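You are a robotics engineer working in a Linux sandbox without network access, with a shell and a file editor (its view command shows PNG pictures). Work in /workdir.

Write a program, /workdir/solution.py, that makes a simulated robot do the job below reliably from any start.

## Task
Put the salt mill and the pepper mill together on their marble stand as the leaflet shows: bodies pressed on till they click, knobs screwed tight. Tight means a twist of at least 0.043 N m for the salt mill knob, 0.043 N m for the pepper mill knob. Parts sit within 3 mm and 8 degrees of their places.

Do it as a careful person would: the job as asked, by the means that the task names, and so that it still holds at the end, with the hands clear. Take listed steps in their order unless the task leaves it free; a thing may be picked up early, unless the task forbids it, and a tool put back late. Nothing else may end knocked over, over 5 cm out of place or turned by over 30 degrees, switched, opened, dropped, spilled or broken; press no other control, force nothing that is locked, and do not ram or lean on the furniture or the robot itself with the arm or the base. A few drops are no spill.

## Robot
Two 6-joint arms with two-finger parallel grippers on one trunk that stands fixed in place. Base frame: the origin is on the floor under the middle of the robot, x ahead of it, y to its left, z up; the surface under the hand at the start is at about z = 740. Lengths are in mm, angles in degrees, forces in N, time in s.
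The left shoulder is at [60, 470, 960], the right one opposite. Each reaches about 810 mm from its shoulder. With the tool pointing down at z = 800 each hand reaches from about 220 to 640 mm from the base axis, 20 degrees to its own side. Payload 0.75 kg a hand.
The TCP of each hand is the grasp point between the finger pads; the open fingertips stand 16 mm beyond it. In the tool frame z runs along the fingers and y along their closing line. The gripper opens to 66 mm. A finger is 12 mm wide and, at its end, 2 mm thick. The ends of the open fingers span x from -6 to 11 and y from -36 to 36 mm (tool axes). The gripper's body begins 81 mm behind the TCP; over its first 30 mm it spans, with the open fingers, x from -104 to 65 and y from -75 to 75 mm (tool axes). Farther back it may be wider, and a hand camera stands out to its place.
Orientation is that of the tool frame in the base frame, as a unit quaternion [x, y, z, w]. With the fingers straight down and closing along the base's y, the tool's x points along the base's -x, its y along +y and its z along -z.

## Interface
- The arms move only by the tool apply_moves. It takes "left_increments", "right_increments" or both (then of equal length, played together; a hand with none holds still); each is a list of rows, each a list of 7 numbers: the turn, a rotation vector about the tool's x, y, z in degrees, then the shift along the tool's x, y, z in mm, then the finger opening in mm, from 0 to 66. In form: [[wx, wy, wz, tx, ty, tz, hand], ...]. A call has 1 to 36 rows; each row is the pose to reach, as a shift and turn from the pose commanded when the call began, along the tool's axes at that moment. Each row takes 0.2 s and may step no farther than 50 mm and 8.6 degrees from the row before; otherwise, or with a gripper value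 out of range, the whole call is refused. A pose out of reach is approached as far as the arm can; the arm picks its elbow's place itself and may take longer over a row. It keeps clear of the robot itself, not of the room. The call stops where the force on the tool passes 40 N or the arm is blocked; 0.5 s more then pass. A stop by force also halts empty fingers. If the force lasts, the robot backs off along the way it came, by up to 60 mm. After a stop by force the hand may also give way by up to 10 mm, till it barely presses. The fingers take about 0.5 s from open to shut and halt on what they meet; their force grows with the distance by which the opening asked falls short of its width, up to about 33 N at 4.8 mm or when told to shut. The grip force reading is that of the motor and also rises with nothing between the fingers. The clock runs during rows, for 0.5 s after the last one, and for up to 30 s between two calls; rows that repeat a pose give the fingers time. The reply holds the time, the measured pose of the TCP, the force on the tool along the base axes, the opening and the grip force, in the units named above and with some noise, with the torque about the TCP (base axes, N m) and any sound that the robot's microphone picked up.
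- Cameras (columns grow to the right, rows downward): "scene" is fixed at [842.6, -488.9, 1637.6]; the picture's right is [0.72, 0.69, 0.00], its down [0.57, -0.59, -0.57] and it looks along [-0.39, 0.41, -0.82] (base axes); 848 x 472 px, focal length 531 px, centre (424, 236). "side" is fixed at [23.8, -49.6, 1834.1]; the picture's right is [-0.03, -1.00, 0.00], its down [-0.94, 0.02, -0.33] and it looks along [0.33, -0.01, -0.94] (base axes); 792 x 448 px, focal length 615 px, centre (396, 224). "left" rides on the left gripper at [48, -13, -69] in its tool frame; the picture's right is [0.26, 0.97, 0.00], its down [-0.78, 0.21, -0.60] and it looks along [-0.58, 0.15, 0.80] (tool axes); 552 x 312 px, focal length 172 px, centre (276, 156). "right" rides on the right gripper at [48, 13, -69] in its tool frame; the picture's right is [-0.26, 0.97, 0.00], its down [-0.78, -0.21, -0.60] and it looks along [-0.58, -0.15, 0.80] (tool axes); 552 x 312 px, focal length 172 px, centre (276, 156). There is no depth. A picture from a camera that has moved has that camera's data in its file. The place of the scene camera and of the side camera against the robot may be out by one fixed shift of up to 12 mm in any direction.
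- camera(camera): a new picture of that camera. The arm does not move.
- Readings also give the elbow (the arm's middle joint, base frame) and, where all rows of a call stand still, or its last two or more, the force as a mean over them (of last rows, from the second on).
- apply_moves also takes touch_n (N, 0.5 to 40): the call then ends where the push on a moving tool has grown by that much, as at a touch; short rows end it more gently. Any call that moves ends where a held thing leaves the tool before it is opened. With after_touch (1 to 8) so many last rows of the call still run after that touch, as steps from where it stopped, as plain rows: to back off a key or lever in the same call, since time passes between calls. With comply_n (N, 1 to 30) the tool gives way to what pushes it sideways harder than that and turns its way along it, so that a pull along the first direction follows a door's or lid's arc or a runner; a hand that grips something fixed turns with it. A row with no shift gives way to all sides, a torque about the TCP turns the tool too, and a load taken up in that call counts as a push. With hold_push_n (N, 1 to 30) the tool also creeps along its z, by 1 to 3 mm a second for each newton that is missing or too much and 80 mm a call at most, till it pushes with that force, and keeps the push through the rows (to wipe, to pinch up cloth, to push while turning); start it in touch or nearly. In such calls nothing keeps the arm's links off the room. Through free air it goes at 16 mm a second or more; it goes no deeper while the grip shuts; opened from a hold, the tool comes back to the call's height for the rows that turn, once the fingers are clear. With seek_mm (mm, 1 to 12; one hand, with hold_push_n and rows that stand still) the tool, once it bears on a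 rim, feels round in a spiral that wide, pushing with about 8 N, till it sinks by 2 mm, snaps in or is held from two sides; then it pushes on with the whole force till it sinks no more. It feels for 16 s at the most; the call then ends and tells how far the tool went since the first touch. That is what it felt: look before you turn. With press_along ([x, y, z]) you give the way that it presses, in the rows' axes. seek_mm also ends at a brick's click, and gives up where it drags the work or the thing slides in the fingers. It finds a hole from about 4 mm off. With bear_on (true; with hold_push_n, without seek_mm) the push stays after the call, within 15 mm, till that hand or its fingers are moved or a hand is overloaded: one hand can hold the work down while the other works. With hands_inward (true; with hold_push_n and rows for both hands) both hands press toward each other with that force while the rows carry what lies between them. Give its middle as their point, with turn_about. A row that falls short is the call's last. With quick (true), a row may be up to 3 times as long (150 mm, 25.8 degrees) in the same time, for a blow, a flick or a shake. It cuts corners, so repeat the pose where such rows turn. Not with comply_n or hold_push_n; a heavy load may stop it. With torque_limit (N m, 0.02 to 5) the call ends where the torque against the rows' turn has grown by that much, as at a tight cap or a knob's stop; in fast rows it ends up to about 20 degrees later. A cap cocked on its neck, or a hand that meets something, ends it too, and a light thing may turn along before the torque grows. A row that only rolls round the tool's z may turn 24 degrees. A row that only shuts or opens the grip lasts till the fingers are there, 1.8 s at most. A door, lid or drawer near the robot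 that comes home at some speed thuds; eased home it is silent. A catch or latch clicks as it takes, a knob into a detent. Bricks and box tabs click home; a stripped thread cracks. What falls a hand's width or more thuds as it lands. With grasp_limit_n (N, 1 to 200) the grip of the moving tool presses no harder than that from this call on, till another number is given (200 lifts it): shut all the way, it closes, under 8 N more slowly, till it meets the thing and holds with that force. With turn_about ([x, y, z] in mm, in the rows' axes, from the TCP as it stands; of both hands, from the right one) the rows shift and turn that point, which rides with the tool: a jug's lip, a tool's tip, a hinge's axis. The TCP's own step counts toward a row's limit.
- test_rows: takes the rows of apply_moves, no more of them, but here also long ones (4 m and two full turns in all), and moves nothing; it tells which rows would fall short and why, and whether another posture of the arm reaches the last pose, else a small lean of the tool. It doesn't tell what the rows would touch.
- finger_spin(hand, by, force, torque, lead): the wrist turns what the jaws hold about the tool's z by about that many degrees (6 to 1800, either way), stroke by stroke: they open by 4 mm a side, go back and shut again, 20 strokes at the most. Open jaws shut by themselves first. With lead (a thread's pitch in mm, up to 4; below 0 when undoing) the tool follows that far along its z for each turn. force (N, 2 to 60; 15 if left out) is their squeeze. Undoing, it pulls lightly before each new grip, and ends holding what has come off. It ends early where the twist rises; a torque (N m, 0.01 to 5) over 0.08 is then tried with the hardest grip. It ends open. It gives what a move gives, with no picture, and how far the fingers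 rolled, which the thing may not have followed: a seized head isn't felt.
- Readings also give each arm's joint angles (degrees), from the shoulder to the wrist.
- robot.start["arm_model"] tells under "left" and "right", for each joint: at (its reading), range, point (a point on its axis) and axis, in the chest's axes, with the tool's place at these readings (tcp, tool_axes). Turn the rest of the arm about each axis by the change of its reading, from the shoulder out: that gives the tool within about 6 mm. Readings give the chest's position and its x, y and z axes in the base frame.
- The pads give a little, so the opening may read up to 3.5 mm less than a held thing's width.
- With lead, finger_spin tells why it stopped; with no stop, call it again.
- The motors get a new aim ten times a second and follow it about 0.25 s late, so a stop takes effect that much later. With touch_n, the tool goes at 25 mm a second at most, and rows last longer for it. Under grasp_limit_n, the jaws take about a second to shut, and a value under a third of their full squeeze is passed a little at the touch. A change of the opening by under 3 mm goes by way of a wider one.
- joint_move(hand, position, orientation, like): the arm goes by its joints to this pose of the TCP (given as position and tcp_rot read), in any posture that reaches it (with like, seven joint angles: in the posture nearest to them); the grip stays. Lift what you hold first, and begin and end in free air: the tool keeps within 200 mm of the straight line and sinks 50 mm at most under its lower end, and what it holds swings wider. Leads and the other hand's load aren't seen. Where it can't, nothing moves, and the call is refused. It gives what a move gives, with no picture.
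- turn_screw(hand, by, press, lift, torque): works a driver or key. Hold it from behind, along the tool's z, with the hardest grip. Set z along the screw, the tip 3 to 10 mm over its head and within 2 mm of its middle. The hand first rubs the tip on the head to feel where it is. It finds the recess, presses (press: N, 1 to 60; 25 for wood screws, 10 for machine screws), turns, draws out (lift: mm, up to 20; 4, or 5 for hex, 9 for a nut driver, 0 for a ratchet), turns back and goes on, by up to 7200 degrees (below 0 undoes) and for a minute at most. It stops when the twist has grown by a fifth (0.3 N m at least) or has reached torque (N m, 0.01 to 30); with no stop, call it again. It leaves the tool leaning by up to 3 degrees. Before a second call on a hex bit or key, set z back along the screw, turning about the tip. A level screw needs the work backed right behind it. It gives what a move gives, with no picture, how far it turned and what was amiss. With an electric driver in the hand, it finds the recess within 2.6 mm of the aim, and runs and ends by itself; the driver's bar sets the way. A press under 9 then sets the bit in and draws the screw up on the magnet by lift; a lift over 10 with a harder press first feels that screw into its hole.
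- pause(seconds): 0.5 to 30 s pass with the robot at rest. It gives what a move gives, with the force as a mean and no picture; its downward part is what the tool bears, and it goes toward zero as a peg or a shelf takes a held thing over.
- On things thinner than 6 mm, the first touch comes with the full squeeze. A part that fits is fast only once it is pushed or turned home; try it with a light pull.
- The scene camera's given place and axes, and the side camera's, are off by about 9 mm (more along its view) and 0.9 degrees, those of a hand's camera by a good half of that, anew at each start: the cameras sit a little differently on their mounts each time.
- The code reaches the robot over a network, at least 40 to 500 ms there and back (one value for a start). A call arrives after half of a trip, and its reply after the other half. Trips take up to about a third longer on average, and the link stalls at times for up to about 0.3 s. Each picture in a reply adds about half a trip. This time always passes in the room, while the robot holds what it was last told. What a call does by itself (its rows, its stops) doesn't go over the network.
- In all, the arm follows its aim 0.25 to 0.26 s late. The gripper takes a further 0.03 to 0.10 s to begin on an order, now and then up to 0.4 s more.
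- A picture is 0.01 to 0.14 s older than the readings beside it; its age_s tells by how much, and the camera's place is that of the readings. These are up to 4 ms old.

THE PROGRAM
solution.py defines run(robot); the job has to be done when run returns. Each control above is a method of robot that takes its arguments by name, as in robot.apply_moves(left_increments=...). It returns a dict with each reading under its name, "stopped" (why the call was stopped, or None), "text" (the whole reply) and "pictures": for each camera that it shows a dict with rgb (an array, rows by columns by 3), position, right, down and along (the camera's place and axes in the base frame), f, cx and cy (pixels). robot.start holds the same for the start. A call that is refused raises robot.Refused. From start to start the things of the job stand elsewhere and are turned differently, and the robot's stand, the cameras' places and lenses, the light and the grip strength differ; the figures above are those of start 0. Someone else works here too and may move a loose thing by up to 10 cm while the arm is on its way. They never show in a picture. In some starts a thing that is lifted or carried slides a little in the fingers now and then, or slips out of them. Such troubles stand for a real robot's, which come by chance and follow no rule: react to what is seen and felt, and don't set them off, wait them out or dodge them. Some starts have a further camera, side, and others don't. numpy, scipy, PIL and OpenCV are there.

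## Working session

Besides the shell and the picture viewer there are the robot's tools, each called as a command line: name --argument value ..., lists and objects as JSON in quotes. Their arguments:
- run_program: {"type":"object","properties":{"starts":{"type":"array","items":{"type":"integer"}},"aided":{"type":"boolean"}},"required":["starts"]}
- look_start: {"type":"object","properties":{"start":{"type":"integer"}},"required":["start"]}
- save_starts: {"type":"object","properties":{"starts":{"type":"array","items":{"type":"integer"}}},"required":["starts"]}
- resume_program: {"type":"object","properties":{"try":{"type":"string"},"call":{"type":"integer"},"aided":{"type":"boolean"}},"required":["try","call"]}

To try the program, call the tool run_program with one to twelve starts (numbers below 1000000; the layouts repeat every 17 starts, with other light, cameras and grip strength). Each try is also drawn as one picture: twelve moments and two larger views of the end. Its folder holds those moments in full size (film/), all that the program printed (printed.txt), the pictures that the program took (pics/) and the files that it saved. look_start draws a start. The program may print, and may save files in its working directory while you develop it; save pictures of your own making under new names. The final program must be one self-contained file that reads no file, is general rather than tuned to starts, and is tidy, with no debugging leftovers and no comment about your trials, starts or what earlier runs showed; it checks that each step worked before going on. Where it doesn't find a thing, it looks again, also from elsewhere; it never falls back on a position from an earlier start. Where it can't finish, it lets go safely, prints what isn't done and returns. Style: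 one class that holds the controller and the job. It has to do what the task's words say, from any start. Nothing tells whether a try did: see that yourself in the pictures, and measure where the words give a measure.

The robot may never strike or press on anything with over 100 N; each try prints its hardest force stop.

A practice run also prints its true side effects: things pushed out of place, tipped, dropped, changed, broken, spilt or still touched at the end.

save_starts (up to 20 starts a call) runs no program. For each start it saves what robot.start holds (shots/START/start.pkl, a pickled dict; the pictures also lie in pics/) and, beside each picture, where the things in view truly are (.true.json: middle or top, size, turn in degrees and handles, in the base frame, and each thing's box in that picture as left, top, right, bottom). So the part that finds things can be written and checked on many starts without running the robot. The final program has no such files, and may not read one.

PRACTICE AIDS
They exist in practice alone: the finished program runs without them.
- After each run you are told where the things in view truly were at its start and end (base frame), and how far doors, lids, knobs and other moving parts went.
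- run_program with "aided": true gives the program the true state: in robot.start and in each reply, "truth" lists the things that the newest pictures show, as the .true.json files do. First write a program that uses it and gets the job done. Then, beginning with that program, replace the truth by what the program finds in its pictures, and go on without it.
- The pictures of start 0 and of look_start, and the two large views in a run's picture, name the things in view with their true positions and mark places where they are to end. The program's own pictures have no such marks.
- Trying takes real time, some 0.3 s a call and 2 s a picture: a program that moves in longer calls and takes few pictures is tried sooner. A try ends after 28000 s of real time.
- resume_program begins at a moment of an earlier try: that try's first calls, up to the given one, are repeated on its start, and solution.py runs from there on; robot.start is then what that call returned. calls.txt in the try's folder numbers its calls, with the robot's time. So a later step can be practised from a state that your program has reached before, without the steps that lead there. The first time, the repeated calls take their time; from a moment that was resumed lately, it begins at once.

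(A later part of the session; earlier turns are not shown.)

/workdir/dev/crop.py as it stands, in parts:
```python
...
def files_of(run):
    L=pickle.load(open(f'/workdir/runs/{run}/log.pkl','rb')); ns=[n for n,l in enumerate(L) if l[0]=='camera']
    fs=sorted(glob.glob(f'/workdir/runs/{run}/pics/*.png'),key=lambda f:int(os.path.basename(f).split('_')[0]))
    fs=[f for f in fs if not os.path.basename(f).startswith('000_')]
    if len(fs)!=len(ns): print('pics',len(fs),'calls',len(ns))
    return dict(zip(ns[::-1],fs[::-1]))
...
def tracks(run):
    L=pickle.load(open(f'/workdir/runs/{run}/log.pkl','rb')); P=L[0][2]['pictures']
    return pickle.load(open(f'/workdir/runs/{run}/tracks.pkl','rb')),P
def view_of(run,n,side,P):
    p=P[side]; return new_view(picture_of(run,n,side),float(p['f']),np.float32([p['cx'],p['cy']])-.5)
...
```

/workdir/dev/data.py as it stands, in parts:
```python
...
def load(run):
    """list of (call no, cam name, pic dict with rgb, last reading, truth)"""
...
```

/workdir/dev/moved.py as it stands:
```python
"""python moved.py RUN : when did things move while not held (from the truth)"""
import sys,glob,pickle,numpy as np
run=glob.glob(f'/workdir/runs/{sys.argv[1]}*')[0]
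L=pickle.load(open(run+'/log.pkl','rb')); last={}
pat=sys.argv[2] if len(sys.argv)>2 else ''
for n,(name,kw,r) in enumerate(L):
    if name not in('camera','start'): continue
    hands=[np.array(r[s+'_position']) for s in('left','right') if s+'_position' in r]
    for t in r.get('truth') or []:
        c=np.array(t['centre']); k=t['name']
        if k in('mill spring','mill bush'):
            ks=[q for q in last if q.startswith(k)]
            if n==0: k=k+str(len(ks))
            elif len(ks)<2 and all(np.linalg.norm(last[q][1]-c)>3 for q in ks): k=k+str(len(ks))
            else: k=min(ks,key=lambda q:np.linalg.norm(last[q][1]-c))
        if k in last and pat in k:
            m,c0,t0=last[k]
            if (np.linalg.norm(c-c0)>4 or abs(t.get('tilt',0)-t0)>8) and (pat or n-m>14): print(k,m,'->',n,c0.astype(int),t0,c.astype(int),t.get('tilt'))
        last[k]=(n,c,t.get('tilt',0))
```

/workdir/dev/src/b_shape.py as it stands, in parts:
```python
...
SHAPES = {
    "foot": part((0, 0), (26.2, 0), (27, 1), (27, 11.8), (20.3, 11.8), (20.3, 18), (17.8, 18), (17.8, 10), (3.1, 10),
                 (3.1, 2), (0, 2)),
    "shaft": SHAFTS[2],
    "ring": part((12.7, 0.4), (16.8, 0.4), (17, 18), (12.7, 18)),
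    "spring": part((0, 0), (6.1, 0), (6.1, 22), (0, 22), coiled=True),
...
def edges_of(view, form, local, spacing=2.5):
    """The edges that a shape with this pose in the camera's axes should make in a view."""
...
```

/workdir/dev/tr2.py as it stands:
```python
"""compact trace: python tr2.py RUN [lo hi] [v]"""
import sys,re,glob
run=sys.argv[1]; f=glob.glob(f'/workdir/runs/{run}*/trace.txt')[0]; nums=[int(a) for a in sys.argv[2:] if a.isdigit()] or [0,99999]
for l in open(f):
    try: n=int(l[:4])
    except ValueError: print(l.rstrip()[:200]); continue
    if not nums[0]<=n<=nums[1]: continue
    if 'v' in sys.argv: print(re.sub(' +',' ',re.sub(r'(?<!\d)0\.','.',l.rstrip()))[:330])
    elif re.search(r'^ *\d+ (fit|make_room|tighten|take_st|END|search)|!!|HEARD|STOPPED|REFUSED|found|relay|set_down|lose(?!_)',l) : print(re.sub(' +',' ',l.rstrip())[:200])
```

```bash
cd /workdir/dev; python tr2.py 036_start2 911 1168 v | head -60; python moved.py 036_start2 | tail -12
```

```text
 911 fit knob salt [t1523 r2781 c276]
 911 fell_into_place knob salt [t1523 r2781 c276]
 911 . plan l t-25 o31 c.7
 911 pick Sknob [t1523 r2783 c278]
 923 . l:Skno.59 l:Skno.40 l:Skno.29 w16.2
 926 . l:Skno.45
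 926 insert left Sknob [t1547 r2805 c278]
 929 . view
 933 . l:stan.52 l:Stop.36 l:Skno.67 r:stan.45 r:Sbod.50 r:Ssha.19 r:Stop.23 r:Skno.21 => [-.51 -1.22] h174.0 l1.4 T[336 -3 940]/5 T[337 -2 838]/1
 936 . >175.0:171.6(4.1,F-4) l:stan.45 l:Stop.41 l:Skno.69 r:stan.33 r:Sbod.52 r:Ssha.22 r:Stop.27 r:Skno.14 => [-2.83 2.9 ] h171.7 l.6 T[334 1 938]/5 T[337 -2 838]/1
 937 . >166.0:173.8(.8,F-1)
 937 thread Sknob 157 shaft .90
 940 . >161.0:159.7(1.5,F-1) l:stan.53 l:Stop.45 l:Skno.71 r:stan.33 r:Sbod.50 r:Stop.29 r:Skno.12 => [ 1.52 -.79] h159.9 l.4 T[339 -3 925]/5 T[337 -2 838]/1
 943 . >161.0:159.8(1.1,F-2) l:stan.49 l:Stop.34 l:Skno.73 r:stan.34 r:Sbod.53 r:Stop.34 r:Skno.14 => [ .55 -.24] h159.9 l.1 T[338 -2 925]/6 T[337 -2 838]/1
 947 . >156.3:159.5(2.3,F3) >152.6:159.2(3.4,F8) l:stan.47 l:Stop.18 l:Skno.72 r:stan.34 r:Sbod.57 r:Stop.29 r:Skno.15 => [ 2.27 -2.59] h159.4 l.9 T[340 -4 924]/5 T[337 -3 837]/0
 951 . >162.0:157.8(.2,F-2) >161.0:160.8(.7,F-2) l:stan.55 l:Stop.41 l:Skno.73 r:stan.39 r:Sbod.50 r:Ssha.10 r:Stop.30 r:Skno.11 => [-.63 -1.26] h161.1 l.1 T[338 -3 926]/6 T[337 -2 838]/0
 954 . >161.0:161.0(1.2,F1) l:stan.50 l:Stop.52 l:Skno.74 r:stan.35 r:Sbod.52 r:Ssha.11 r:Stop.32 r:Skno.09 => [-1.17 -.72] h161.1 l.2 T[338 -2 926]/6 T[337 -2 838]/0
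 957 . >161.0:160.6(1.0,F2) l:stan.49 l:Stop.56 l:Skno.74 r:stan.34 r:Sbod.56 r:Ssha.19 r:Stop.32 r:Skno.10 => [-.97 -.48] h160.8 l.1 T[338 -2 925]/6 T[337 -2 838]/0
 960 . >161.0:162.5(1.1,F-2) l:stan.50 l:Stop.46 l:Skno.76 r:stan.37 r:Sbod.58 r:Ssha.10 r:Stop.35 r:Skno.11 => [ .41 -1.2 ] h162.7 l.2 T[339 -2 927]/5 T[337 -2 838]/0
 966 . >159.3:161.2(2.5,F3) >155.8:158.2(1.7,F5) >152.4:156.1(2.6,F7) >149.0:156.0(4.5,F11) l:stan.54 l:Stop.17 l:Skno.72 r:stan.35 r:Sbod.53 r:Stop.17 r:Skno.11 => [ .83 -4.17] h155.8 l.7 T[339 -5 920]/2 T[338 -3 838]/2
 970 . >162.0:158.0(3.3,F-3) >161.0:158.6(2.6,F-5) l:stan.54 l:Stop.47 l:Skno.70 r:stan.33 r:Sbod.58 r:Ssha.22 r:Stop.31 r:Skno.10 => [-2.33 -.31] h158.8 l.3 T[338 -1 925]/2 T[337 -2 837]/0
 973 . >161.0:161.7(1.0,F-2) l:stan.51 l:Stop.49 l:Skno.83 r:stan.41 r:Sbod.62 r:Ssha.19 r:Stop.28 r:Skno.08 => [ .74 -.29] h162.0 l.3 T[339 -2 927]/2 T[337 -2 837]/0
 977 . >157.7:160.1(1.9,F6) >153.3:160.2(3.8,F10) l:stan.52 l:Stop.27 l:Skno.82 r:stan.44 r:Sbod.60 r:Ssha.15 r:Stop.29 r:Skno.14 => [ 3.42 -1.99] h160.6 l1.0 T[341 -4 925]/3 T[338 -2 838]/1
 981 . >162.0:160.4(1.9,F-1) >161.0:160.5(1.4,F-1) l:stan.52 l:Stop.45 l:Skno.81 r:stan.41 r:Sbod.61 r:Ssha.17 r:Stop.37 r:Skno.18 => [ .74 -1.02] h160.8 l.2 T[339 -2 925]/4 T[337 -2 837]/0
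 984 . >161.0:160.8(1.8,F2) l:stan.53 l:Stop.40 l:Skno.82 r:stan.42 r:Sbod.61 r:Ssha.10 r:Stop.35 r:Skno.14 => [ 1.45 -.92] h161.0 l.2 T[340 -2 925]/4 T[337 -1 838]/0
 987 . >161.0:161.1(1.4,F-2) l:stan.53 l:Stop.42 l:Skno.80 r:stan.42 r:Sbod.61 r:Ssha.21 r:Stop.37 r:Skno.07 => [ 1.18 -.2 ] h161.3 l.1 T[340 -1 925]/4 T[337 -2 837]/0
 991 . >157.2:160.8(3.1,F5) >153.1:160.8(3.7,F10) l:stan.56 l:Stop.18 l:Skno.81 r:stan.38 r:Sbod.64 r:Ssha.14 r:Stop.33 r:Skno.10 => [ 2.73 -2.3 ] h161.1 l.8 T[341 -3 925]/4 T[338 -2 837]/1
 995 . >162.0:161.1(1.8,F1) >161.0:161.0(1.0,F-1) l:stan.52 l:Stop.48 l:Skno.84 r:stan.38 r:Sbod.60 r:Ssha.16 r:Stop.43 r:Skno.15 => [ 1.3 -1.03] h161.2 l.2 T[339 -1 925]/4 T[337 -1 838]/1
 998 . >161.0:161.8(.9,F3) l:stan.51 l:Stop.34 l:Skno.83 r:stan.43 r:Sbod.61 r:Ssha.19 r:Stop.47 r:Skno.10 => [ .97 -.06] h161.9 l.1 T[339 0 925]/4 T[337 -1 837]/0
1001 . >161.0:161.0(1.5,F4) l:stan.53 l:Stop.36 l:Skno.85 r:stan.43 r:Sbod.55 r:Ssha.06 r:Stop.49 => [.55 .05] h161.1 l.2 T[338 0 924]/4 T[337 -1 838]/1
1006 . >157.1:157.7(.8,F3) >153.0:157.2(2.3,F9) >149.0:156.6(3.8,F12) l:stan.52 l:Stop.15 l:Skno.76 r:stan.39 r:Sbod.51 r:Stop.16 r:Skno.11 => [ 1.26 -3.46] h156.8 l1.1 T[339 -3 920]/1 T[338 -2 838]/1
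1010 . >162.0:156.7(3.1,F-2) >161.0:157.2(2.7,F-3) l:stan.51 l:Stop.45 l:Skno.74 r:stan.36 r:Sbod.52 r:Stop.47 r:Skno.12 => [-2.42 -.09] h157.7 l.3 T[335 0 921]/1 T[336 -1 838]/1
1013 . >161.0:158.9(1.6,F-4) l:stan.55 l:Stop.36 l:Skno.81 r:stan.39 r:Sbod.55 r:Ssha.02 r:Stop.50 => [-1.99 -.2 ] h159.1 l.2 T[335 0 922]/1 T[336 -1 840]/1
1016 . >161.0:159.8(2.4,F-4) l:stan.54 l:Stop.39 l:Skno.83 r:stan.42 r:Sbod.55 r:Ssha.06 r:Stop.53 => [-2.17 -.23] h159.9 l.3 T[335 0 923]/1 T[336 -1 840]/1
1019 . >161.0:160.0(2.2,F-3) l:stan.54 l:Stop.38 l:Skno.84 r:stan.43 r:Sbod.53 r:Ssha.04 r:Stop.53 => [-2.18 -.4 ] h160.1 l.3 T[335 0 923]/1 T[336 -1 840]/1
1024 . >156.4:157.2(1.8,F4) >152.7:157.2(1.7,F6) >149.0:157.2(3.1,F10) l:stan.51 l:Stop.18 l:Skno.83 r:stan.40 r:Sbod.52 r:Stop.33 => [-.02 -2.77] h157.7 l.7 T[338 -2 920]/1 T[337 -2 837]/0
1028 . >162.0:157.7(2.1,F-2) >161.0:158.6(2.1,F-3) l:stan.52 l:Stop.41 l:Skno.80 r:stan.38 r:Sbod.52 r:Stop.49 => [-2.18 -.29] h158.8 l.1 T[335 0 921]/1 T[336 -1 839]/1
1031 . >161.0:159.0(1.8,F-3) l:stan.54 l:Stop.42 l:Skno.79 r:stan.41 r:Sbod.54 r:Ssha.02 r:Stop.54 => [-1.81 -.62] h159.1 l.2 T[336 -1 922]/1 T[337 -1 839]/1
1034 . >161.0:160.3(1.9,F-3) l:stan.48 l:Stop.34 l:Skno.82 r:stan.42 r:Sbod.54 r:Ssha.01 r:Stop.53 => [-1.35 -1.14] h160.4 l.3 T[336 -1 923]/0 T[337 -1 840]/0
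1037 . >161.0:160.5(1.5,F-4) l:stan.57 l:Stop.32 l:Skno.82 r:stan.44 r:Sbod.57 r:Ssha.03 r:Stop.56 => [-1.37 -1.14] h160.6 l.3 T[336 -1 923]/0 T[337 -1 840]/0
1042 . >156.7:157.8(2.3,F4) >152.9:157.5(2.6,F8) >149.0:157.6(4.2,F11) l:stan.53 l:Stop.21 l:Skno.85 r:stan.39 r:Sbod.50 r:Stop.17 => [ 1.69 -4.1 ] h158.1 l.9 T[339 -4 920]/1 T[338 -2 838]/1
1046 . >162.0:157.8(1.8,F-2) >161.0:158.0(1.4,F-3) l:stan.55 l:Stop.39 l:Skno.80 r:stan.42 r:Sbod.58 r:Stop.50 => [-1.19 -.85] h158.1 l.4 T[337 -1 920]/0 T[337 -1 838]/0
1049 . >161.0:159.9(.8,F-3) l:stan.51 l:Stop.34 l:Skno.76 r:stan.40 r:Sbod.58 r:Ssha.02 r:Stop.43 => [-.73 -.72] h160.0 l.1 T[337 -2 922]/0 T[337 -1 840]/0
1052 . >161.0:159.1(1.1,F-3) l:stan.50 l:Stop.36 l:Skno.80 r:stan.41 r:Sbod.58 r:Stop.39 => [-.83 -.84] h159.2 l.1 T[337 -2 921]/0 T[337 -2 839]/0
1055 . >161.0:160.3(1.2,F-3) l:stan.52 l:Stop.33 l:Skno.81 r:stan.42 r:Sbod.56 r:Stop.40 => [-.77 -.92] h160.3 l.2 T[338 -2 922]/0 T[337 -2 840]/0
1060 . >156.6:157.7(2.0,F6) >152.8:158.0(3.4,F10) >149.0:157.9(3.7,F8) l:stan.51 l:Stop.25 l:Skno.80 r:stan.39 r:Sbod.49 r:Stop.19 => [ 1.53 -3.07] h158.2 l.4 T[340 -4 920]/1 T[339 -3 838]/1
1064 . >162.0:158.0(2.2,F-2) >161.0:158.0(1.8,F-3) l:stan.54 l:Stop.35 l:Skno.80 r:stan.40 r:Sbod.58 r:Stop.32 => [-1.11 -1. ] h158.0 l.6 T[338 -3 920]/1 T[337 -2 838]/1
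1067 . >161.0:158.9(.4,F-5) l:stan.56 l:Stop.35 l:Skno.81 r:stan.39 r:Sbod.57 r:Stop.37 => [-.75 -.56] h158.8 l.6 T[338 -2 921]/1 T[338 -2 839]/1
1070 . >161.0:159.6(.2,F-4) l:stan.57 l:Stop.33 l:Skno.81 r:stan.37 r:Sbod.50 r:Stop.32 => [-.55 -.26] h159.5 l.5 T[339 -2 922]/1 T[338 -1 840]/1
1073 . >161.0:159.9(.3,F-4) l:stan.55 l:Stop.43 l:Skno.83 r:stan.38 r:Sbod.51 r:Stop.31 => [-.64 -.53] h159.8 l.5 T[340 -2 923]/1 T[338 -1 840]/1
1076 . >156.2:157.8(1.9,F6) >152.6:157.6(2.6,F9)
1076 HEARD pop
1078 . >149.0:157.1(3.9,F13) l:stan.51 l:Stop.20 l:Skno.71 r:stan.39 r:Sbod.44 r:Stop.13 => [ 2.92 -2.73] h157.6 l.9 T[343 -3 920]/2 T[340 -2 838]/2
1082 . >162.0:157.0(2.1,F-1) >161.0:157.3(1.8,F-2) l:stan.48 l:Stop.34 l:Skno.70 r:stan.42 r:Sbod.36 r:Stop.36 => [-.53 1.12] h157.5 l.3 T[340 1 920]/1 T[338 0 838]/1
1085 . >161.0:157.5(1.8,F-3) l:stan.54 l:Stop.31 l:Skno.77 r:stan.24 r:Sbod.43 r:Stop.34 => [-.31 1.28] h157.7 l.4 T[340 1 920]/1 T[338 0 838]/1
1088 . >161.0:158.1(1.7,F-3) l:stan.53 l:Stop.25 l:Skno.81 r:stan.22 r:Sbod.47 r:Stop.35 => [.08 1.32] h158.1 l.4 T[340 2 921]/2 T[339 0 839]/2
1091 . >161.0:159.9(1.4,F-1) l:stan.55 l:Stop.28 l:Skno.81 r:stan.19 r:Sbod.46 r:Stop.28 => [.28 1.25] h159.9 l.2 T[341 2 923]/2 T[339 0 840]/2
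1096 . >156.3:157.5(1.3,F1) >152.6:157.3(2.0,F7) >149.0:157.2(3.1,F10) l:stan.46 l:Stop.15 l:Skno.75 r:stan.21 r:Sbod.33 r:Stop.12 => [ 2.88 -.39] h157.9 l.7 T[344 0 920]/3 T[340 0 838]/3
1100 . >162.0:157.8(2.3,F-3) >161.0:157.8(2.2,F-2) l:stan.57 l:Stop.35 l:Skno.76 r:stan.29 r:Sbod.36 r:Stop.40 => [-.67 .99] h157.6 l.4 T[340 3 920]/2 T[338 1 838]/2
1103 . >161.0:159.4(2.5,F-3) l:stan.52 l:Stop.32 l:Skno.79 r:stan.23 r:Sbod.43 r:Stop.38 => [-.61 1.29] h159.1 l.3 T[340 4 922]/2 T[338 1 839]/2
salt burr ring 453 -> 472 [337  -4 929] 1 [336  -3 777] 0
pepper burr ring 504 -> 522 [ 338 -108  927] 0 [ 339 -106  777] 0
mill spring0 559 -> 576 [334  -4 931] 1 [336  -2 792] 0
salt mill body 758 -> 774 [337  -4 970] 0 [337  -3 842] 0
salt mill top 884 -> 904 [337  -3 934] 0 [336  -2 888] 0
```

```bash
cd /workdir/dev; cat crop.py; python crop.py 036_start2 knob /workdir/v/a.png 932 933 935 936 965 966
```

```text
"""python crop.py RUN KIND out n1 n2 ... : zoomed crops, plain and with model overlay"""
from off import *
import os
@functools.cache
def files_of(run):
    L=pickle.load(open(f'/workdir/runs/{run}/log.pkl','rb')); ns=[n for n,l in enumerate(L) if l[0]=='camera']
    fs=sorted(glob.glob(f'/workdir/runs/{run}/pics/*.png'),key=lambda f:int(os.path.basename(f).split('_')[0]))
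    fs=[f for f in fs if not os.path.basename(f).startswith('000_')]
    if len(fs)!=len(ns): print('pics',len(fs),'calls',len(ns))
    return dict(zip(ns[::-1],fs[::-1]))
def picture_of(run,n,side):
    f=files_of(run)[n]; assert side in f; return cv2.imread(f)[:,:,::-1].copy()
def tracks(run):
    L=pickle.load(open(f'/workdir/runs/{run}/log.pkl','rb')); P=L[0][2]['pictures']
    return pickle.load(open(f'/workdir/runs/{run}/tracks.pkl','rb')),P
def view_of(run,n,side,P):
    p=P[side]; return new_view(picture_of(run,n,side),float(p['f']),np.float32([p['cx'],p['cy']])-.5)
def crop(v,items,size=330,pad=10,over=True,gamma=.7):
    px=np.concatenate([edges_of(v,SHAPES[k],loc).pixels for k,loc in items[:1]]); px=np.clip(px,0,[551,311]); c=(px.min(0)+px.max(0))/2; h=np.ptp(px,axis=0).max()/2+pad; s=size/(2*h)
    M=np.array([[s,0,size/2-s*c[0]],[0,s,size/2-s*c[1]]]); im=cv2.warpAffine((255*(v.rgb[:,:,::-1]/255.)**gamma).astype(np.uint8),M,(size,size),flags=cv2.INTER_CUBIC)
    if over:
        for (k,loc),col in zip(items,[(0,255,0)]+[(255,200,0)]*20):
            for u in edges_of(v,SHAPES[k],loc).pixels: cv2.circle(im,tuple(np.round((M[:,:2]@u+M[:,2])*8).astype(int)),7,col,-1,cv2.LINE_AA,3)
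    return im
if __name__=='__main__':
    run,kind,out=sys.argv[1:4]; T,P=tracks(run); A=[];B=[]
    for n in map(int,sys.argv[4:]):
        t=[t for t in T if t[0]==n and t[2]==kind]
        if not t: print('none',n); continue
        t=min(t,key=lambda t:norm(t[3][:3,3])); v=view_of(run,n,t[1],P)
        items=[(kind,t[3])]+[(u[2],u[3]) for u in T if u[0]==n and u is not t and u[2] in PARTS]
        A.append(crop(v,items,over=False)); B.append(crop(v,items)); cv2.putText(B[-1],'%d %.2f'%(n,t[4] or 0),(4,14),0,.5,(0,0,255),1)
    k=min(len(A),4); sheet(sum([A[i:i+k]+[A[0]*0]*(k-len(A[i:i+k]))+B[i:i+k]+[A[0]*0]*(k-len(A[i:i+k])) for i in range(0,len(A),k)],[]),out,k)
```

View /workdir/v/a.png

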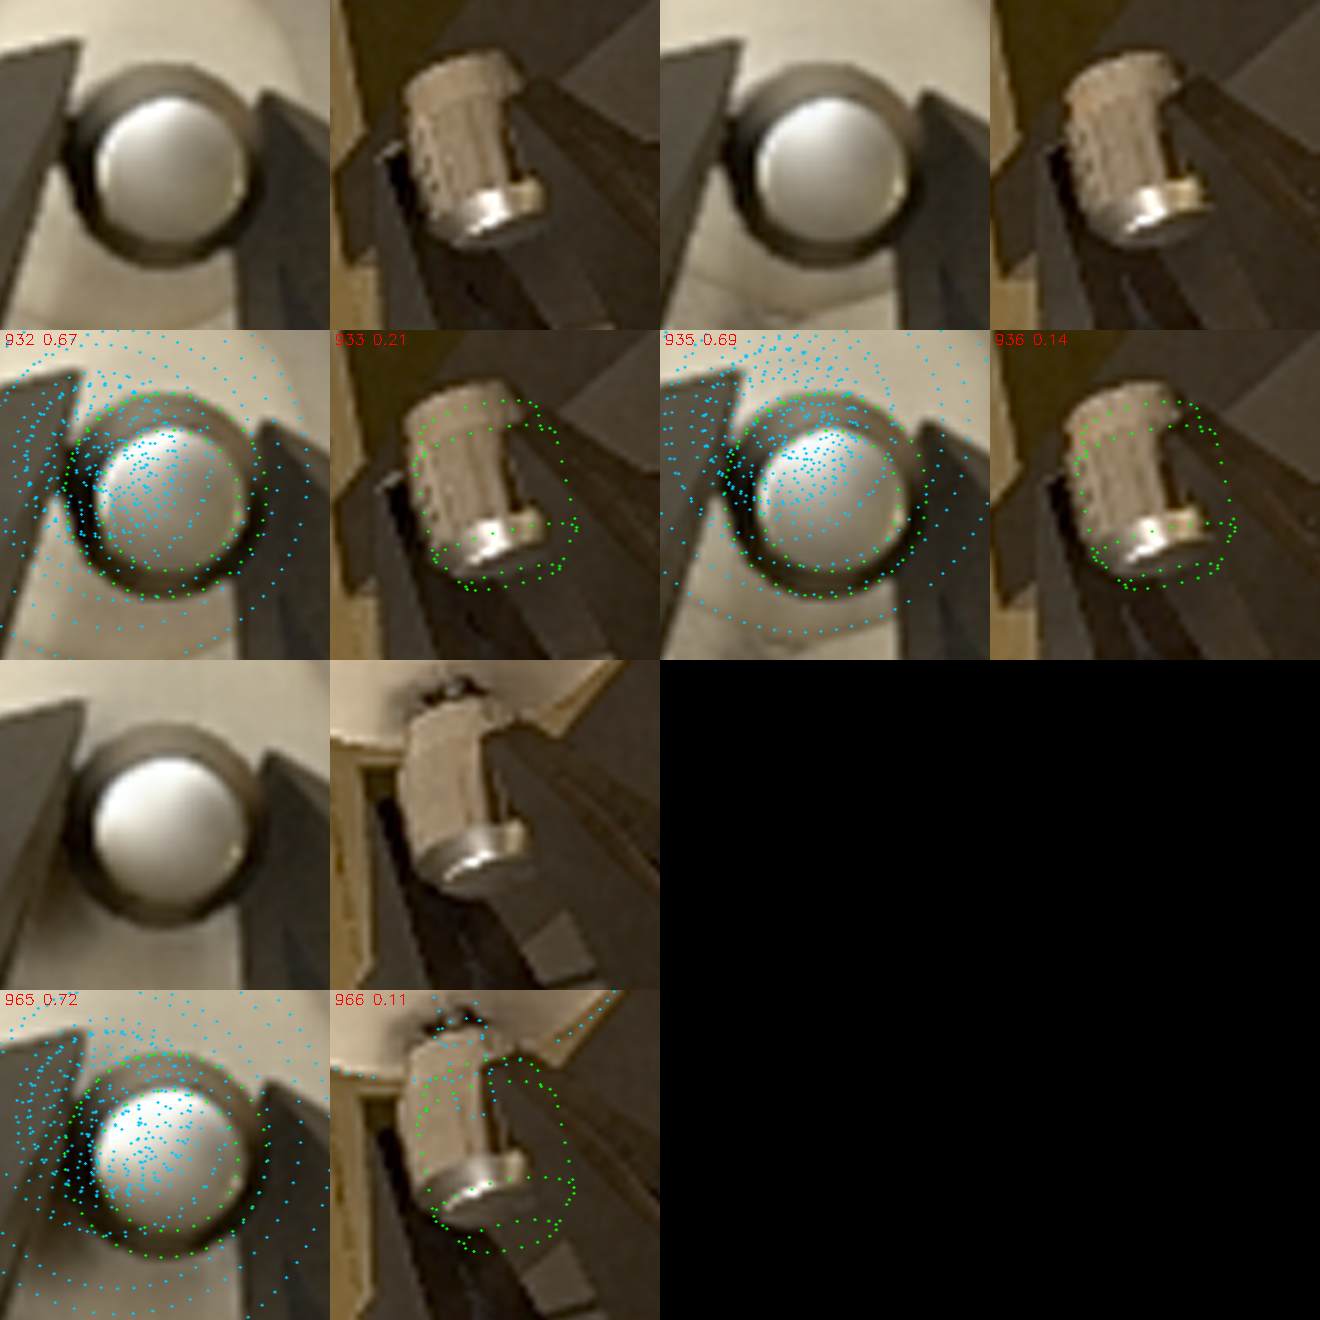

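```bash
cd /workdir/dev; cat > whole.py <<'EOF'
"""python whole.py RUN n [zoom] [x0 y0 x1 y1]: whole picture with all tracked overlays"""
from crop import *
def whole(run,n,z=2.4,box=None):
    T,P=tracks(run); ts=[t for t in T if t[0]==n]; side=ts[0][1] if ts else ('left' if 'left' in files_of(run)[n] else 'right'); v=view_of(run,n,side,P)
    im=cv2.resize((255*(v.rgb[:,:,::-1]/255.)**.7).astype(np.uint8),None,fx=z,fy=z,interpolation=cv2.INTER_CUBIC)
    for t,col in zip(ts,[(0,255,0),(255,200,0),(0,0,255),(255,0,255),(0,255,255),(255,255,255)]*9):
        if t[4] is not None and t[2] in SHAPES:
            for u in edges_of(v,SHAPES[t[2]],t[3]).pixels: cv2.circle(im,tuple(np.round(((u+.5)*z-.5)*8).astype(int)),6,col,-1,cv2.LINE_AA,3)
    return im if box is None else im[int(box[1]*z):int(box[3]*z),int(box[0]*z):int(box[2]*z)]
if __name__=='__main__':
    a=sys.argv; cv2.imwrite('/workdir/v/a.png',whole(a[1],int(a[2]),float(a[3]) if len(a)>3 else 2.4,list(map(int,a[4:])) or None))
EOF
python whole.py 036_start2 933; sed -n '/^def best_step/,/^def find_edges/p' src/b_shape.py; grep -n "SPREAD\b.*=\|SPREAD =" src/a_geom.py
```

```text
def best_step(view, field, points, codes, rates, spread, random):
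    """Searches the likely steps of a shape for the one at which its edges match a field best."""
    sizes, axes = np.linalg.eigh(spread)
    root = axes * np.sqrt(np.maximum(sizes, 0))
    every = slice(None, None, 1 + len(codes) // 90)
    moves, points, codes = rates[every] @ root, points[every], codes[every]
    shifts = pixel_rates(view, points, moves).reshape(-1, 6)
    effect, ways = np.linalg.eigh(shifts.T @ shifts / len(points))
    effect = np.sqrt(np.maximum(effect, 1e-9))
    tries, blur = np.zeros((1, 6)), max(effect[-1] / 3, 0.7)
    scale, count = 1.3 * (effect > 0.3), 1500 if effect[-1] > 2 else 300
    while True:
        around = random.standard_normal((len(tries), count // len(tries), 6)) * scale @ ways.T
        tries = np.r_[tries, (tries[:, None] + around).reshape(-1, 6)]
        soft = cv2.GaussianBlur(field, (0, 0), blur) if blur > 0.8 else field
        pixels = project(view, points + (tries @ moves.reshape(-1, 6).T).reshape(len(tries), -1, 3))
        match = agreement(soft, pixels, codes).mean(1)
        score = match / max(match.max(), 0.02) - 0.012 * (tries ** 2).sum(1)
        tries = tries[np.argsort(-score)[:10]]
        if blur < 0.5:
            return root @ tries[0]
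        scale, blur, count = np.minimum(1.2 * blur / effect, 0.6) * (effect > 0.3), blur / 1.6, 500


def find_edges(view, edges, window):
187:LANDING_SPREAD = np.array([0.06, 0.11, 0.25, 0.25, 0.25, 0.25])
188:LAG_SPREAD = np.array([0.04, 0.25, 0.2, 0.1, 0.15, 0.1])
190:JOINT_SPREAD = np.array([1.3, 0.7, 0.8, 2.3, 1.6, 2.3])
191:BASE_SPREAD = np.array([1.5, 1.5, 1.5, 0.35, 0.35, 0.1])
192:FLEX_SPREAD = np.array([0.9, 0.9, 0.9, 0.2, 0.2, 0.2])
193:READING_SPREAD = np.array([0.15, 0.15, 0.15, 0.05, 0.05, 0.05])
195:MOUNT_SPREAD = np.array([3.2, 3.2, 7.5, 0.45, 0.45, 0.45])
```

View /workdir/v/a.png

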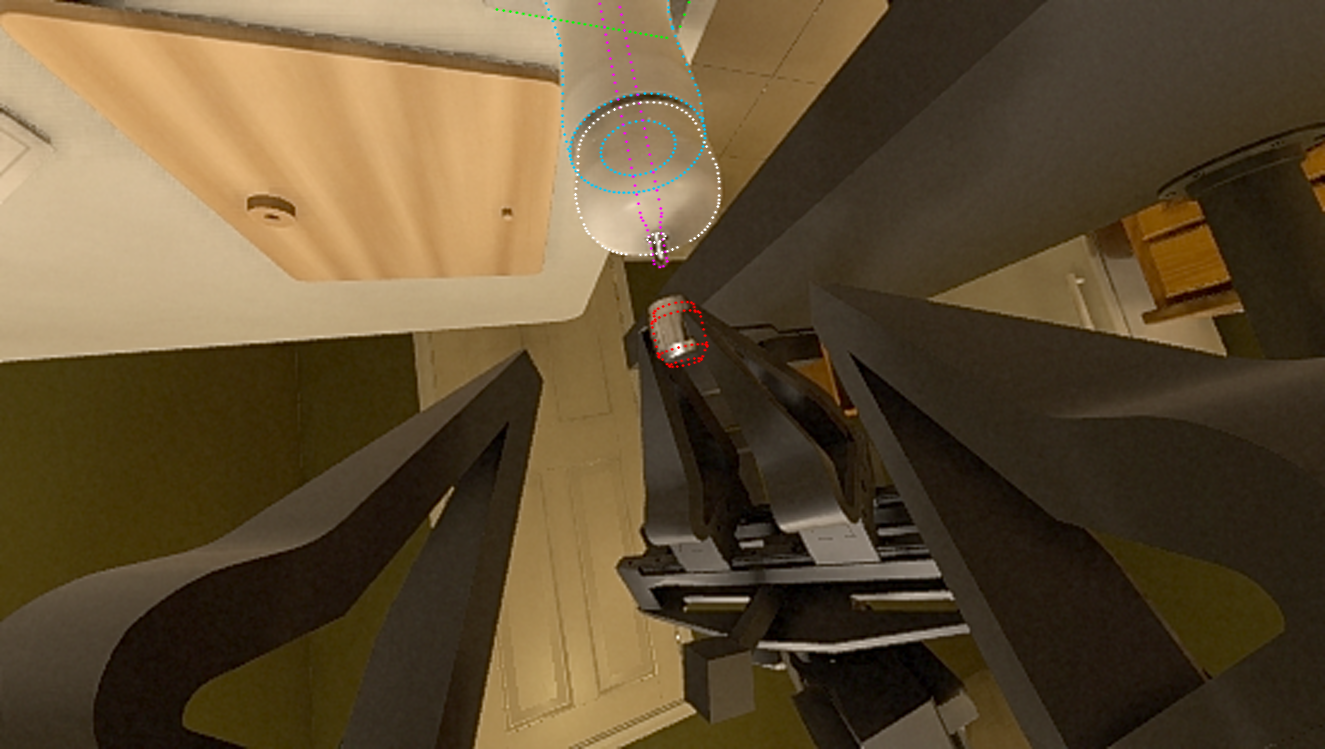

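```bash
cd /workdir/dev; python tr2.py 036_start10 | grep -v "lose\|found" | head -24; python tr2.py 036_start10 0 9999 v | grep -A16 "fit shaft pepper" | head -36; python moved.py 036_start10 | head -20
```

```text
 4 take_stock [t6 r4 c1]
 184 make_room bush pepper [t355 r1481 c246]
 184 relay Pbush 78.50 [t355 r1481 c246]
 201 set_down left
 214 fit foot salt [t423 r1561 c249]
 268 fit foot pepper [t484 r1656 c254]
 313 fit shaft salt [t540 r1747 c258]
 364 fit shaft pepper [t603 r1832 c265]
 376 !! the shaft is not between the fingers
 381 fit shaft pepper [t629 r1857 c266]
 507 !! the shaft is not between the fingers
 512 fit shaft pepper [t849 r2085 c329]
 620 relay Pshaft 37.50 [t1021 r2272 c392]
 633 !! the shaft is not between the fingers
 638 fit shaft pepper [t1063 r2302 c394]
 683 !! the shaft is not between the fingers
 688 fit shaft pepper [t1146 r2379 c409]
 816 !! the shaft is not between the fingers
 821 fit shaft pepper [t1370 r2622 c474]
 920 relay Pshaft 37.50 [t1498 r2760 c507]
 924 !! the shaft has to be taken another way
 926 fit ring salt [t1525 r2780 c509]
 982 fit spring salt [t1591 r2853 c513]
1036 fit body salt [t1655 r2935 c518]
 364 fit shaft pepper [t603 r1832 c265]
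 364 fell_into_place shaft pepper [t603 r1832 c265]
 364 . plan l t65 o30 c4.7
 364 pick Pshaft [t603 r1832 c265]
 376 . l:Psha.25 l:Psha.29 l:Psha.52
 376 lose Pshaft
 376 !! the shaft is not between the fingers
 381 fit shaft pepper [t629 r1857 c266]
 381 fell_into_place shaft pepper [t629 r1857 c266]
 381 search [t629 r1857 c266]
 468 identify
 468 found Psha.13/91 missing []
 468 close_looks Pshaft 40
 468 . view
 471 . l:Psha.22 => Pshaft [675.8 575.6 749.8] l91
 471 . NOVIEW
 471 . view
 474 . l:Sbod.68 l:Psha.31 => Pshaft [676.9 579.3 746.7] l91
 476 lose Pshaft
 476 found Psha.12/89 missing []
 476 close_looks Pshaft 40
 476 . view
 480 . l:Sbod.38 l:Stop.50 l:Psha.13 => Pshaft [439.3 366.8 753.7] l89
 480 . NOVIEW
--
 512 fit shaft pepper [t849 r2085 c329]
 512 fell_into_place shaft pepper [t849 r2085 c329]
 512 search [t849 r2085 c329]
 595 identify
 595 found Psha.04/95 missing []
 595 close_looks Pshaft 40
 595 . view
 598 . l:Psha.27 => Pshaft [580.4 580.9 742.9] l95
 598 . NOVIEW
 598 . view
 601 . l:Psha.18 => Pshaft [580.4 580.9 742.9] l95
salt burr ring 955 -> 973 [491   8 929] 1 [491   9 777] 0
mill bush0 955 -> 973 [384 216 764] 22 [589 350 750] 11
mill spring0 1012 -> 1029 [489  10 931] 1 [490   9 792] 0
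mill bush0 1012 -> 1029 [384 216 764] 22 [589 350 750] 11
mill bush0 1063 -> 1078 [384 216 764] 22 [589 350 750] 11
salt mill body 1063 -> 1078 [494  10 970] 1 [494   9 844] 1
mill bush1 201 -> 1131 [587  21 806] 0 [490   9 945] 8
```

```bash
cd /workdir/dev; python tr2.py 036_start8 | grep -v " lose" | cut -c1-170; python tr2.py 036_start13 | grep -v " lose" | cut -c1-170 | grep -v "^ *[0-9]* fit"
```

```text
 4 take_stock [t6 r4 c1]
 94 found Psha0.40 Ssha0.35 Pfoo0.48 Sfoo0.34 Stop0.40 Ptop0.54 Pbus0.40 Sbus0.31 Pbod0.52 Sbod0.43 Pkno0.45 Skno0.32 Prin0.45 Srin0.40 Sspr0.23 Pspr0.18 missing []
 123 STOPPED stopped (right hand): the force on the tool passed its limit at 40 N (the readings are from after the stop); the commanded pose is now the measured one
 123 !! stopped (right hand): the force on the tool passed its limit at 40 N (the readings are from after the stop); the commanded pose is now the measured one
 125 take_stock [t201 r904 c84]
 215 fit foot salt [t314 r1034 c89]
 260 fit foot pepper [t405 r1517 c146]
 275 REFUSED joint_move it found no way there; nothing moved
 305 fit shaft salt [t468 r1611 c150]
 353 fit shaft pepper [t533 r1703 c155]
 398 fit ring salt [t601 r1796 c161]
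 416 REFUSED joint_move it found no way there; nothing moved
 448 fit ring pepper [t673 r1889 c166]
 495 fit spring salt [t738 r1972 c169]
 509 REFUSED joint_move it found no way there; nothing moved
 549 fit spring pepper [t819 r2052 c174]
 605 fit body salt [t894 r2128 c178]
 666 HEARD snap
 676 STOPPED stopped (right hand): the force on the tool passed its limit at 40 N (the readings are from after the stop); the commanded pose is now the measured one
 678 fit body pepper [t994 r2246 c187]
 691 !! the body slipped out of the fingers
 692 STOPPED stopped (right hand): the held thing left the tool; the commanded pose is now the measured one
 694 fit body pepper [t1019 r2266 c188]
 728 found Pbod0.47/91 missing []
 736 found Pbod0.50/91 missing []
 798 HEARD snap
 810 fit bush salt [t1185 r2437 c202]
 864 fit bush pepper [t1257 r2539 c206]
 880 REFUSED joint_move it found no way there; nothing moved
 927 fit top salt [t1338 r2660 c211]
 983 fit top pepper [t1415 r2769 c217]
1043 fit knob salt [t1490 r2879 c220]
1267 fit knob pepper [t1717 r3410 c234]
1282 REFUSED joint_move it found no way there; nothing moved
1284 REFUSED joint_move it found no way there; nothing moved
1333 END t1801 r3530 c240
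 4 take_stock [t6 r3 c1]
 94 found Psha0.38 Ssha0.27 Pfoo0.55 Sfoo0.23 Stop0.26 Ptop0.47/19 Pbus0.38 Sbus0.29 Pbod0.58 Sbod0.43 Skno0.33 Pkno0.35 Prin0.53 Srin0.45 Pspr0.29 Sspr0.16 missing []
 158 found Ssha0.42 Sfoo0.36 Ptop0.37 Stop0.26/19 Sbus0.39 Pspr0.39 Sspr0.25 missing []
 166 found Stop0.35/18 Sspr0.22 missing []
 382 REFUSED joint_move it found no way there; nothing moved
 643 HEARD snap
 671 STOPPED stopped in row 7 (right hand): the held thing left the tool; the commanded pose is now the measured one
 671 !! the body slipped out of the fingers
 695 found Pbod0.56 missing []
 760 HEARD snap
1168 END t1766 r3298 c258
```

```bash
cd /workdir/dev; cat > calls.py <<'EOF'
"""python calls.py RUN lo hi : calls with tool positions and forces"""
import pickle,sys,numpy as np
run,lo,hi=sys.argv[1],int(sys.argv[2]),int(sys.argv[3]); L=pickle.load(open(f'/workdir/runs/{run}/log.pkl','rb'))
for n in range(lo,hi+1):
    name,kw,r=L[n]
    if name=='camera': print(n,'cam',kw['camera']); continue
    s=kw.get('hand') or ('left' if 'left_increments' in kw else 'right' if 'right_increments' in kw else None)
    if s is None: print(n,name); continue
    print(n,name[:5],s[0],len(kw.get(s+'_increments',[])),'t%.1f'%r['time_s'],np.round(r[s+'_position']).astype(int),'F',np.round(r[s+'_wrist_force']).astype(int),'w%.0f'%r[s+'_grip_width'],np.round(r[s+'_joint angles']).astype(int),np.round(kw.get('position',[])).astype(int),r.get('heard') or '',(r['stopped'] or '')[:40])
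EOF
python calls.py 036_start8 116 124;  python calls.py 036_start8 671 692; python tr2.py 036_start8 94 124 v | tail -8; python calls.py 036_start10 366 377
```

```text
116 pause
117 cam left
118 joint l 0 t187.6 [ 268  462 1042] F [6 0 2] w66 [ -2 -28   0 120   4  89   0] [ 266  461 1045]  
119 pause
120 joint r 0 t192.4 [ 598 -176  809] F [-22  -7   2] w66 [ 20  66   0  32  28  80 -93] [ 602 -173  820]  
121 pause
122 cam right
123 joint r 0 t196.5 [ 607 -172  849] F [9 3 3] w66 [ 20  63   0  32  28  80 -93] [ 617 -167  968]  stopped (right hand): the force on the t
124 joint r 0 t199.4 [ 279 -478 1041] F [7 1 4] w66 [  0 -28   0 120  -2  86  -4] [ 278 -479 1043]  
671 cam right
672 cam left
673 cam right
674 joint l 0 t986.0 [ 270  463 1042] F [6 0 2] w64 [ -2 -28   0 120   4  88  -1] [ 268  462 1044]  
675 pause
676 joint r 0 t989.5 [496  76 871] F [ 0 -1 -4] w66 [ 40  60   0  47  65  48 -94] [ 426   49 1273]  stopped (right hand): the force on the t
677 joint r 0 t992.3 [ 280 -476 1042] F [7 0 3] w66 [  0 -28   0 120  -2  86  -3] [ 279 -477 1045]  
678 pause
679 apply r 1 t996.4 [ 280 -476 1042] F [4 0 2] w66 [  0 -28   0 120  -2  86  -3] []  
680 joint r 0 t999.0 [ 563 -367  897] F [-17   2   0] w66 [  -4   46    0   61   43   92 -118] [ 567 -367  905]  
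681 pause
682 cam right
683 apply r 7 t1003.5 [ 551 -322  860] F [3 0 2] w66 [   1   47    0   68   45   83 -120] []  
684 cam right
685 apply r 3 t1005.6 [ 546 -304  844] F [1 0 3] w66 [   3   47    0   70   46   80 -122] []  
686 cam right
687 apply r 1 t1007.3 [ 546 -301  841] F [ 4 -1  4] w66 [   3   48    0   70   46   80 -122] []  
688 apply r 1 t1008.5 [ 545 -300  840] F [2 0 3] w66 [   3   48    0   70   46   80 -122] []  
689 apply r 1 t1010.3 [ 545 -300  840] F [1 0 4] w50 [   3   48    0   70   46   80 -122] []  
690 apply r 1 t1011.5 [ 544 -300  840] F [-7 -1  0] w50 [   3   48    0   70   46   80 -122] []  
691 apply r 7 t1014.0 [ 545 -300  897] F [ 1  1 -7] w33 [   3   43    0   68   46   85 -116] []  
692 joint r 0 t1015.1 [ 545 -302  899] F [-11   0   1] w0 [   3   42    0   68   46   85 -116] [ 278 -477 1044]  stopped (right hand): the held thing lef
 117 . l:Ssha.53 l:Sbod.33 l:Stop.54 l:Sfoo.34 l:Sspr.23 => Sspring [488.9 344.1 763.6] l0 T[490 347 763]/0
 119 close_looks Pspring 40
 119 . view
 122 . r:Psha.48 r:Ptop.62 r:Pkno.46 r:Pspr.31 => Pspring [ 589.3 -144.2 751.1] l0 T[ 594 -142 751]/0
 122 . NOVIEW
 122 . view
 123 STOPPED stopped (right hand): the force on the tool passed its limit at 40 N (the readings are from after the stop); the commanded pose is now the measured one
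 123 !! stopped (right hand): the force on the tool passed its limit at 40 N (the readings are from after the stop); the commanded pose is now the measured one
366 pause
367 cam left
368 apply l 6 t610.1 [654 584 781] F [-14  -3   4] w30 [-13  48   0  72  13  35 159] []  
369 cam left
370 apply l 3 t611.9 [668 584 760] F [-16  -3   3] w30 [-13  53   0  67  11  36 161] []  
371 cam left
372 apply l 1 t614.9 [669 584 756] F [-16  -4   5] w30 [-13  54   0  66  11  36 162] []  
373 apply l 1 t615.8 [669 584 756] F [-15  -3   6] w30 [-13  54   0  66  11  36 162] []  
374 apply l 1 t616.8 [669 584 756] F [-17  -3   7] w30 [-13  54   0  66  11  36 161] []  
375 apply l 1 t617.7 [670 584 756] F [-20  -3   9] w30 [-13  54   0  65  11  37 161] []  
376 apply l 1 t619.4 [671 581 756] F [-17  -3   6] w0 [-12  55   0  65  11  37 162] []  
377 apply l 1 t620.5 [671 581 756] F [-9 -2  1] w0 [-12  55   0  65  11  37 162] []  
```

```bash
cd /workdir/dev; python tr2.py 036_start2 609 665 v | grep -v "view$" | cut -c1-200 | head -30; python tr2.py 036_start10 94 214 v | grep "found\|Pbus\|plan" | cut -c1-260 | tail -12; python - <<'EOF'
from whole import *
import pickle
ims=[whole('036_start2',653,2.4,(140,0,420,200)),whole('036_start10',211,2.4,(140,0,420,200))]
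cv2.imwrite('/workdir/v/a.png',np.hstack(ims))
EOF
python calls.py 036_start10 201 213
```

```text
 609 identify
 609 found Pspr.18/90 missing []
 609 close_looks Pspring 40
 612 . r:Pkno.43 r:Pbod.48 r:Pbus.55 r:Pspr.24 => Pspring [ 574.8 -355.4 746.2] l92 T[ 583 -357 746]/90
 612 . NOVIEW
 615 . r:Pbus.61 r:Pkno.51 r:Pspr.23 => Pspring [ 574.6 -355. 745.6] l92 T[ 583 -357 746]/90
 617 lose Pspring
 617 found Pspr.09/91 missing []
 617 . noplan
 617 relay Pspring 153 [t1034 r2238 c223]
 617 lose Pspring
 617 !! the spring cannot be brought to its place
 617 fit spring pepper [t1034 r2238 c223]
 617 fell_into_place spring pepper [t1034 r2238 c223]
 617 search [t1034 r2238 c223]
 642 identify
 642 found Pspr.15/90 missing []
 642 close_looks Pspring 40
 645 . r:Pkno.38 r:Pbod.60 r:Pbus.61 r:Pspr.23 => Pspring [ 575.3 -353.5 747.6] l86 T[ 583 -357 746]/90
 645 . NOVIEW
 648 . r:Pbus.66 r:Pkno.54 r:Pspr.24 => Pspring [ 575.3 -353.6 747.7] l86 T[ 583 -357 746]/90
 650 lose Pspring
 650 found Pspr.05/87 missing []
 650 . plan r t75 o19 c10.9
 650 pick Pspring [t1089 r2282 c227]
 654 . r:Pspr.32 r:Pbus.64 r:Pkno.66
 654 !! the spring has to be taken another way
 656 fit spring pepper [t1102 r2291 c227]
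 656 fell_into_place spring pepper [t1102 r2291 c227]
 656 . noplan
 121 . r:stan.47 r:Srin.48 r:Pbus.37 => Pbush [587.1 28.4 747.5] l0 T[588 22 748]/0
 176 lose Pbush
 176 found Stop.27 Pbus.34 Sbus.37/11 Psha.14/96 Pkno.44 Skno.25 Prin.36/91 Sspr.26 Pspr.26 missing []
 184 found Stop.34 Sbus.34/11 Psha.01/91 Skno.27 Prin.33/91 Sspr.28 Pspr.27 missing []
 184 relay Pbush 78.50 [t355 r1481 c246]
 184 . plan l t45 o52 c1.6
 184 . plan l t-35 o52 c2.6
 184 pick Pbush
 198 . l:Pbus.67 l:Pbus.57 l:Pbus.68 w36.7
 201 . l:Pbus.51
 212 . l:Pbus.52 l:Pbus.41 l:Ssha.88 l:Srin.73 l:Skno.42 l:Sspr.42
 214 . plan l t-25 o66 c.6
201 cam left
202 joint l 0 t407.0 [499 101 865] F [ 15 -15  -4] w37 [ 43  42   0  63  -9  64 -93] [502  99 888]  
203 joint l 0 t409.1 [382 212 800] F [ 1 -1  2] w37 [ 44  45   0  77 -10  88 -23] [381 212 804]  
204 pause
205 cam left
206 apply l 3 t412.1 [380 212 779] F [-12  10   7] w37 [ 43  48   0  76  -9  88 -23] []  
207 apply l 1 t413.1 [380 210 778] F [-6  4 12] w37 [ 44  49   0  75 -10  88 -23] []  
208 apply l 1 t414.0 [381 208 774] F [-5  4 14] w37 [ 44  49   0  75 -10  87 -23] []  
209 apply l 1 t415.0 [381 208 774] F [-5  5 -1] w37 [ 44  49   0  74  -9  87 -23] []  
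210 apply l 1 t416.1 [381 208 774] F [ 6 -6 -1] w52 [ 44  49   0  75  -9  87 -23] []  
211 apply l 9 t418.7 [396 174 833] F [-13  13   1] w52 [ 45  50   0  60  -9 101 -24] []  
212 cam left
213 joint l 0 t421.8 [ 274  465 1044] F [8 0 5] w52 [ -2 -28   0 120   3  88  -2] [ 273  465 1046]  Traceback (most recent call last):
  File "<stdin>", line 3, in <module>
  File "/workdir/dev/whole.py", line 4, in whole
    T,P=tracks(run); ts=[t for t in T if t[0]==n]; side=ts[0][1] if ts else ('left' if 'left' in files_of(run)[n] else 'right'); v=view_of(run,n,side,P)
                                                                                                 ~~~~~~~~~~~~~^^^
KeyError: 653
```

```bash
cd /workdir/dev; python - <<'EOF'
from whole import *
ims=[whole('036_start2',654,3,(166,40,386,200)),whole('036_start2',612,3,(166,40,386,200))]
ims2=[whole('036_start10',205,3,(166,40,386,200)),whole('036_start10',212,3,(166,40,386,200))]
cv2.imwrite('/workdir/v/a.png',np.vstack([np.hstack(ims),np.hstack(ims2)]))
import pickle
L=pickle.load(open('/workdir/runs/036_start10/log.pkl','rb'))
for n in (198,201,205,212): print(n,[(t['centre'],t['tilt']) for t in L[n][2].get('truth',[]) if 'bush' in t['name']])
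EOF
```

```text
198 [([589.0, 350.0, 750.0], 11), ([588.0, 22.0, 748.0], 0)]
201 [([589.0, 350.0, 750.0], 11), ([587.0, 21.0, 806.0], 0)]
205 [([589.0, 350.0, 750.0], 11), ([382.0, 217.0, 788.0], 3)]
212 [([589.0, 350.0, 750.0], 11), ([384.0, 216.0, 764.0], 22)]
```

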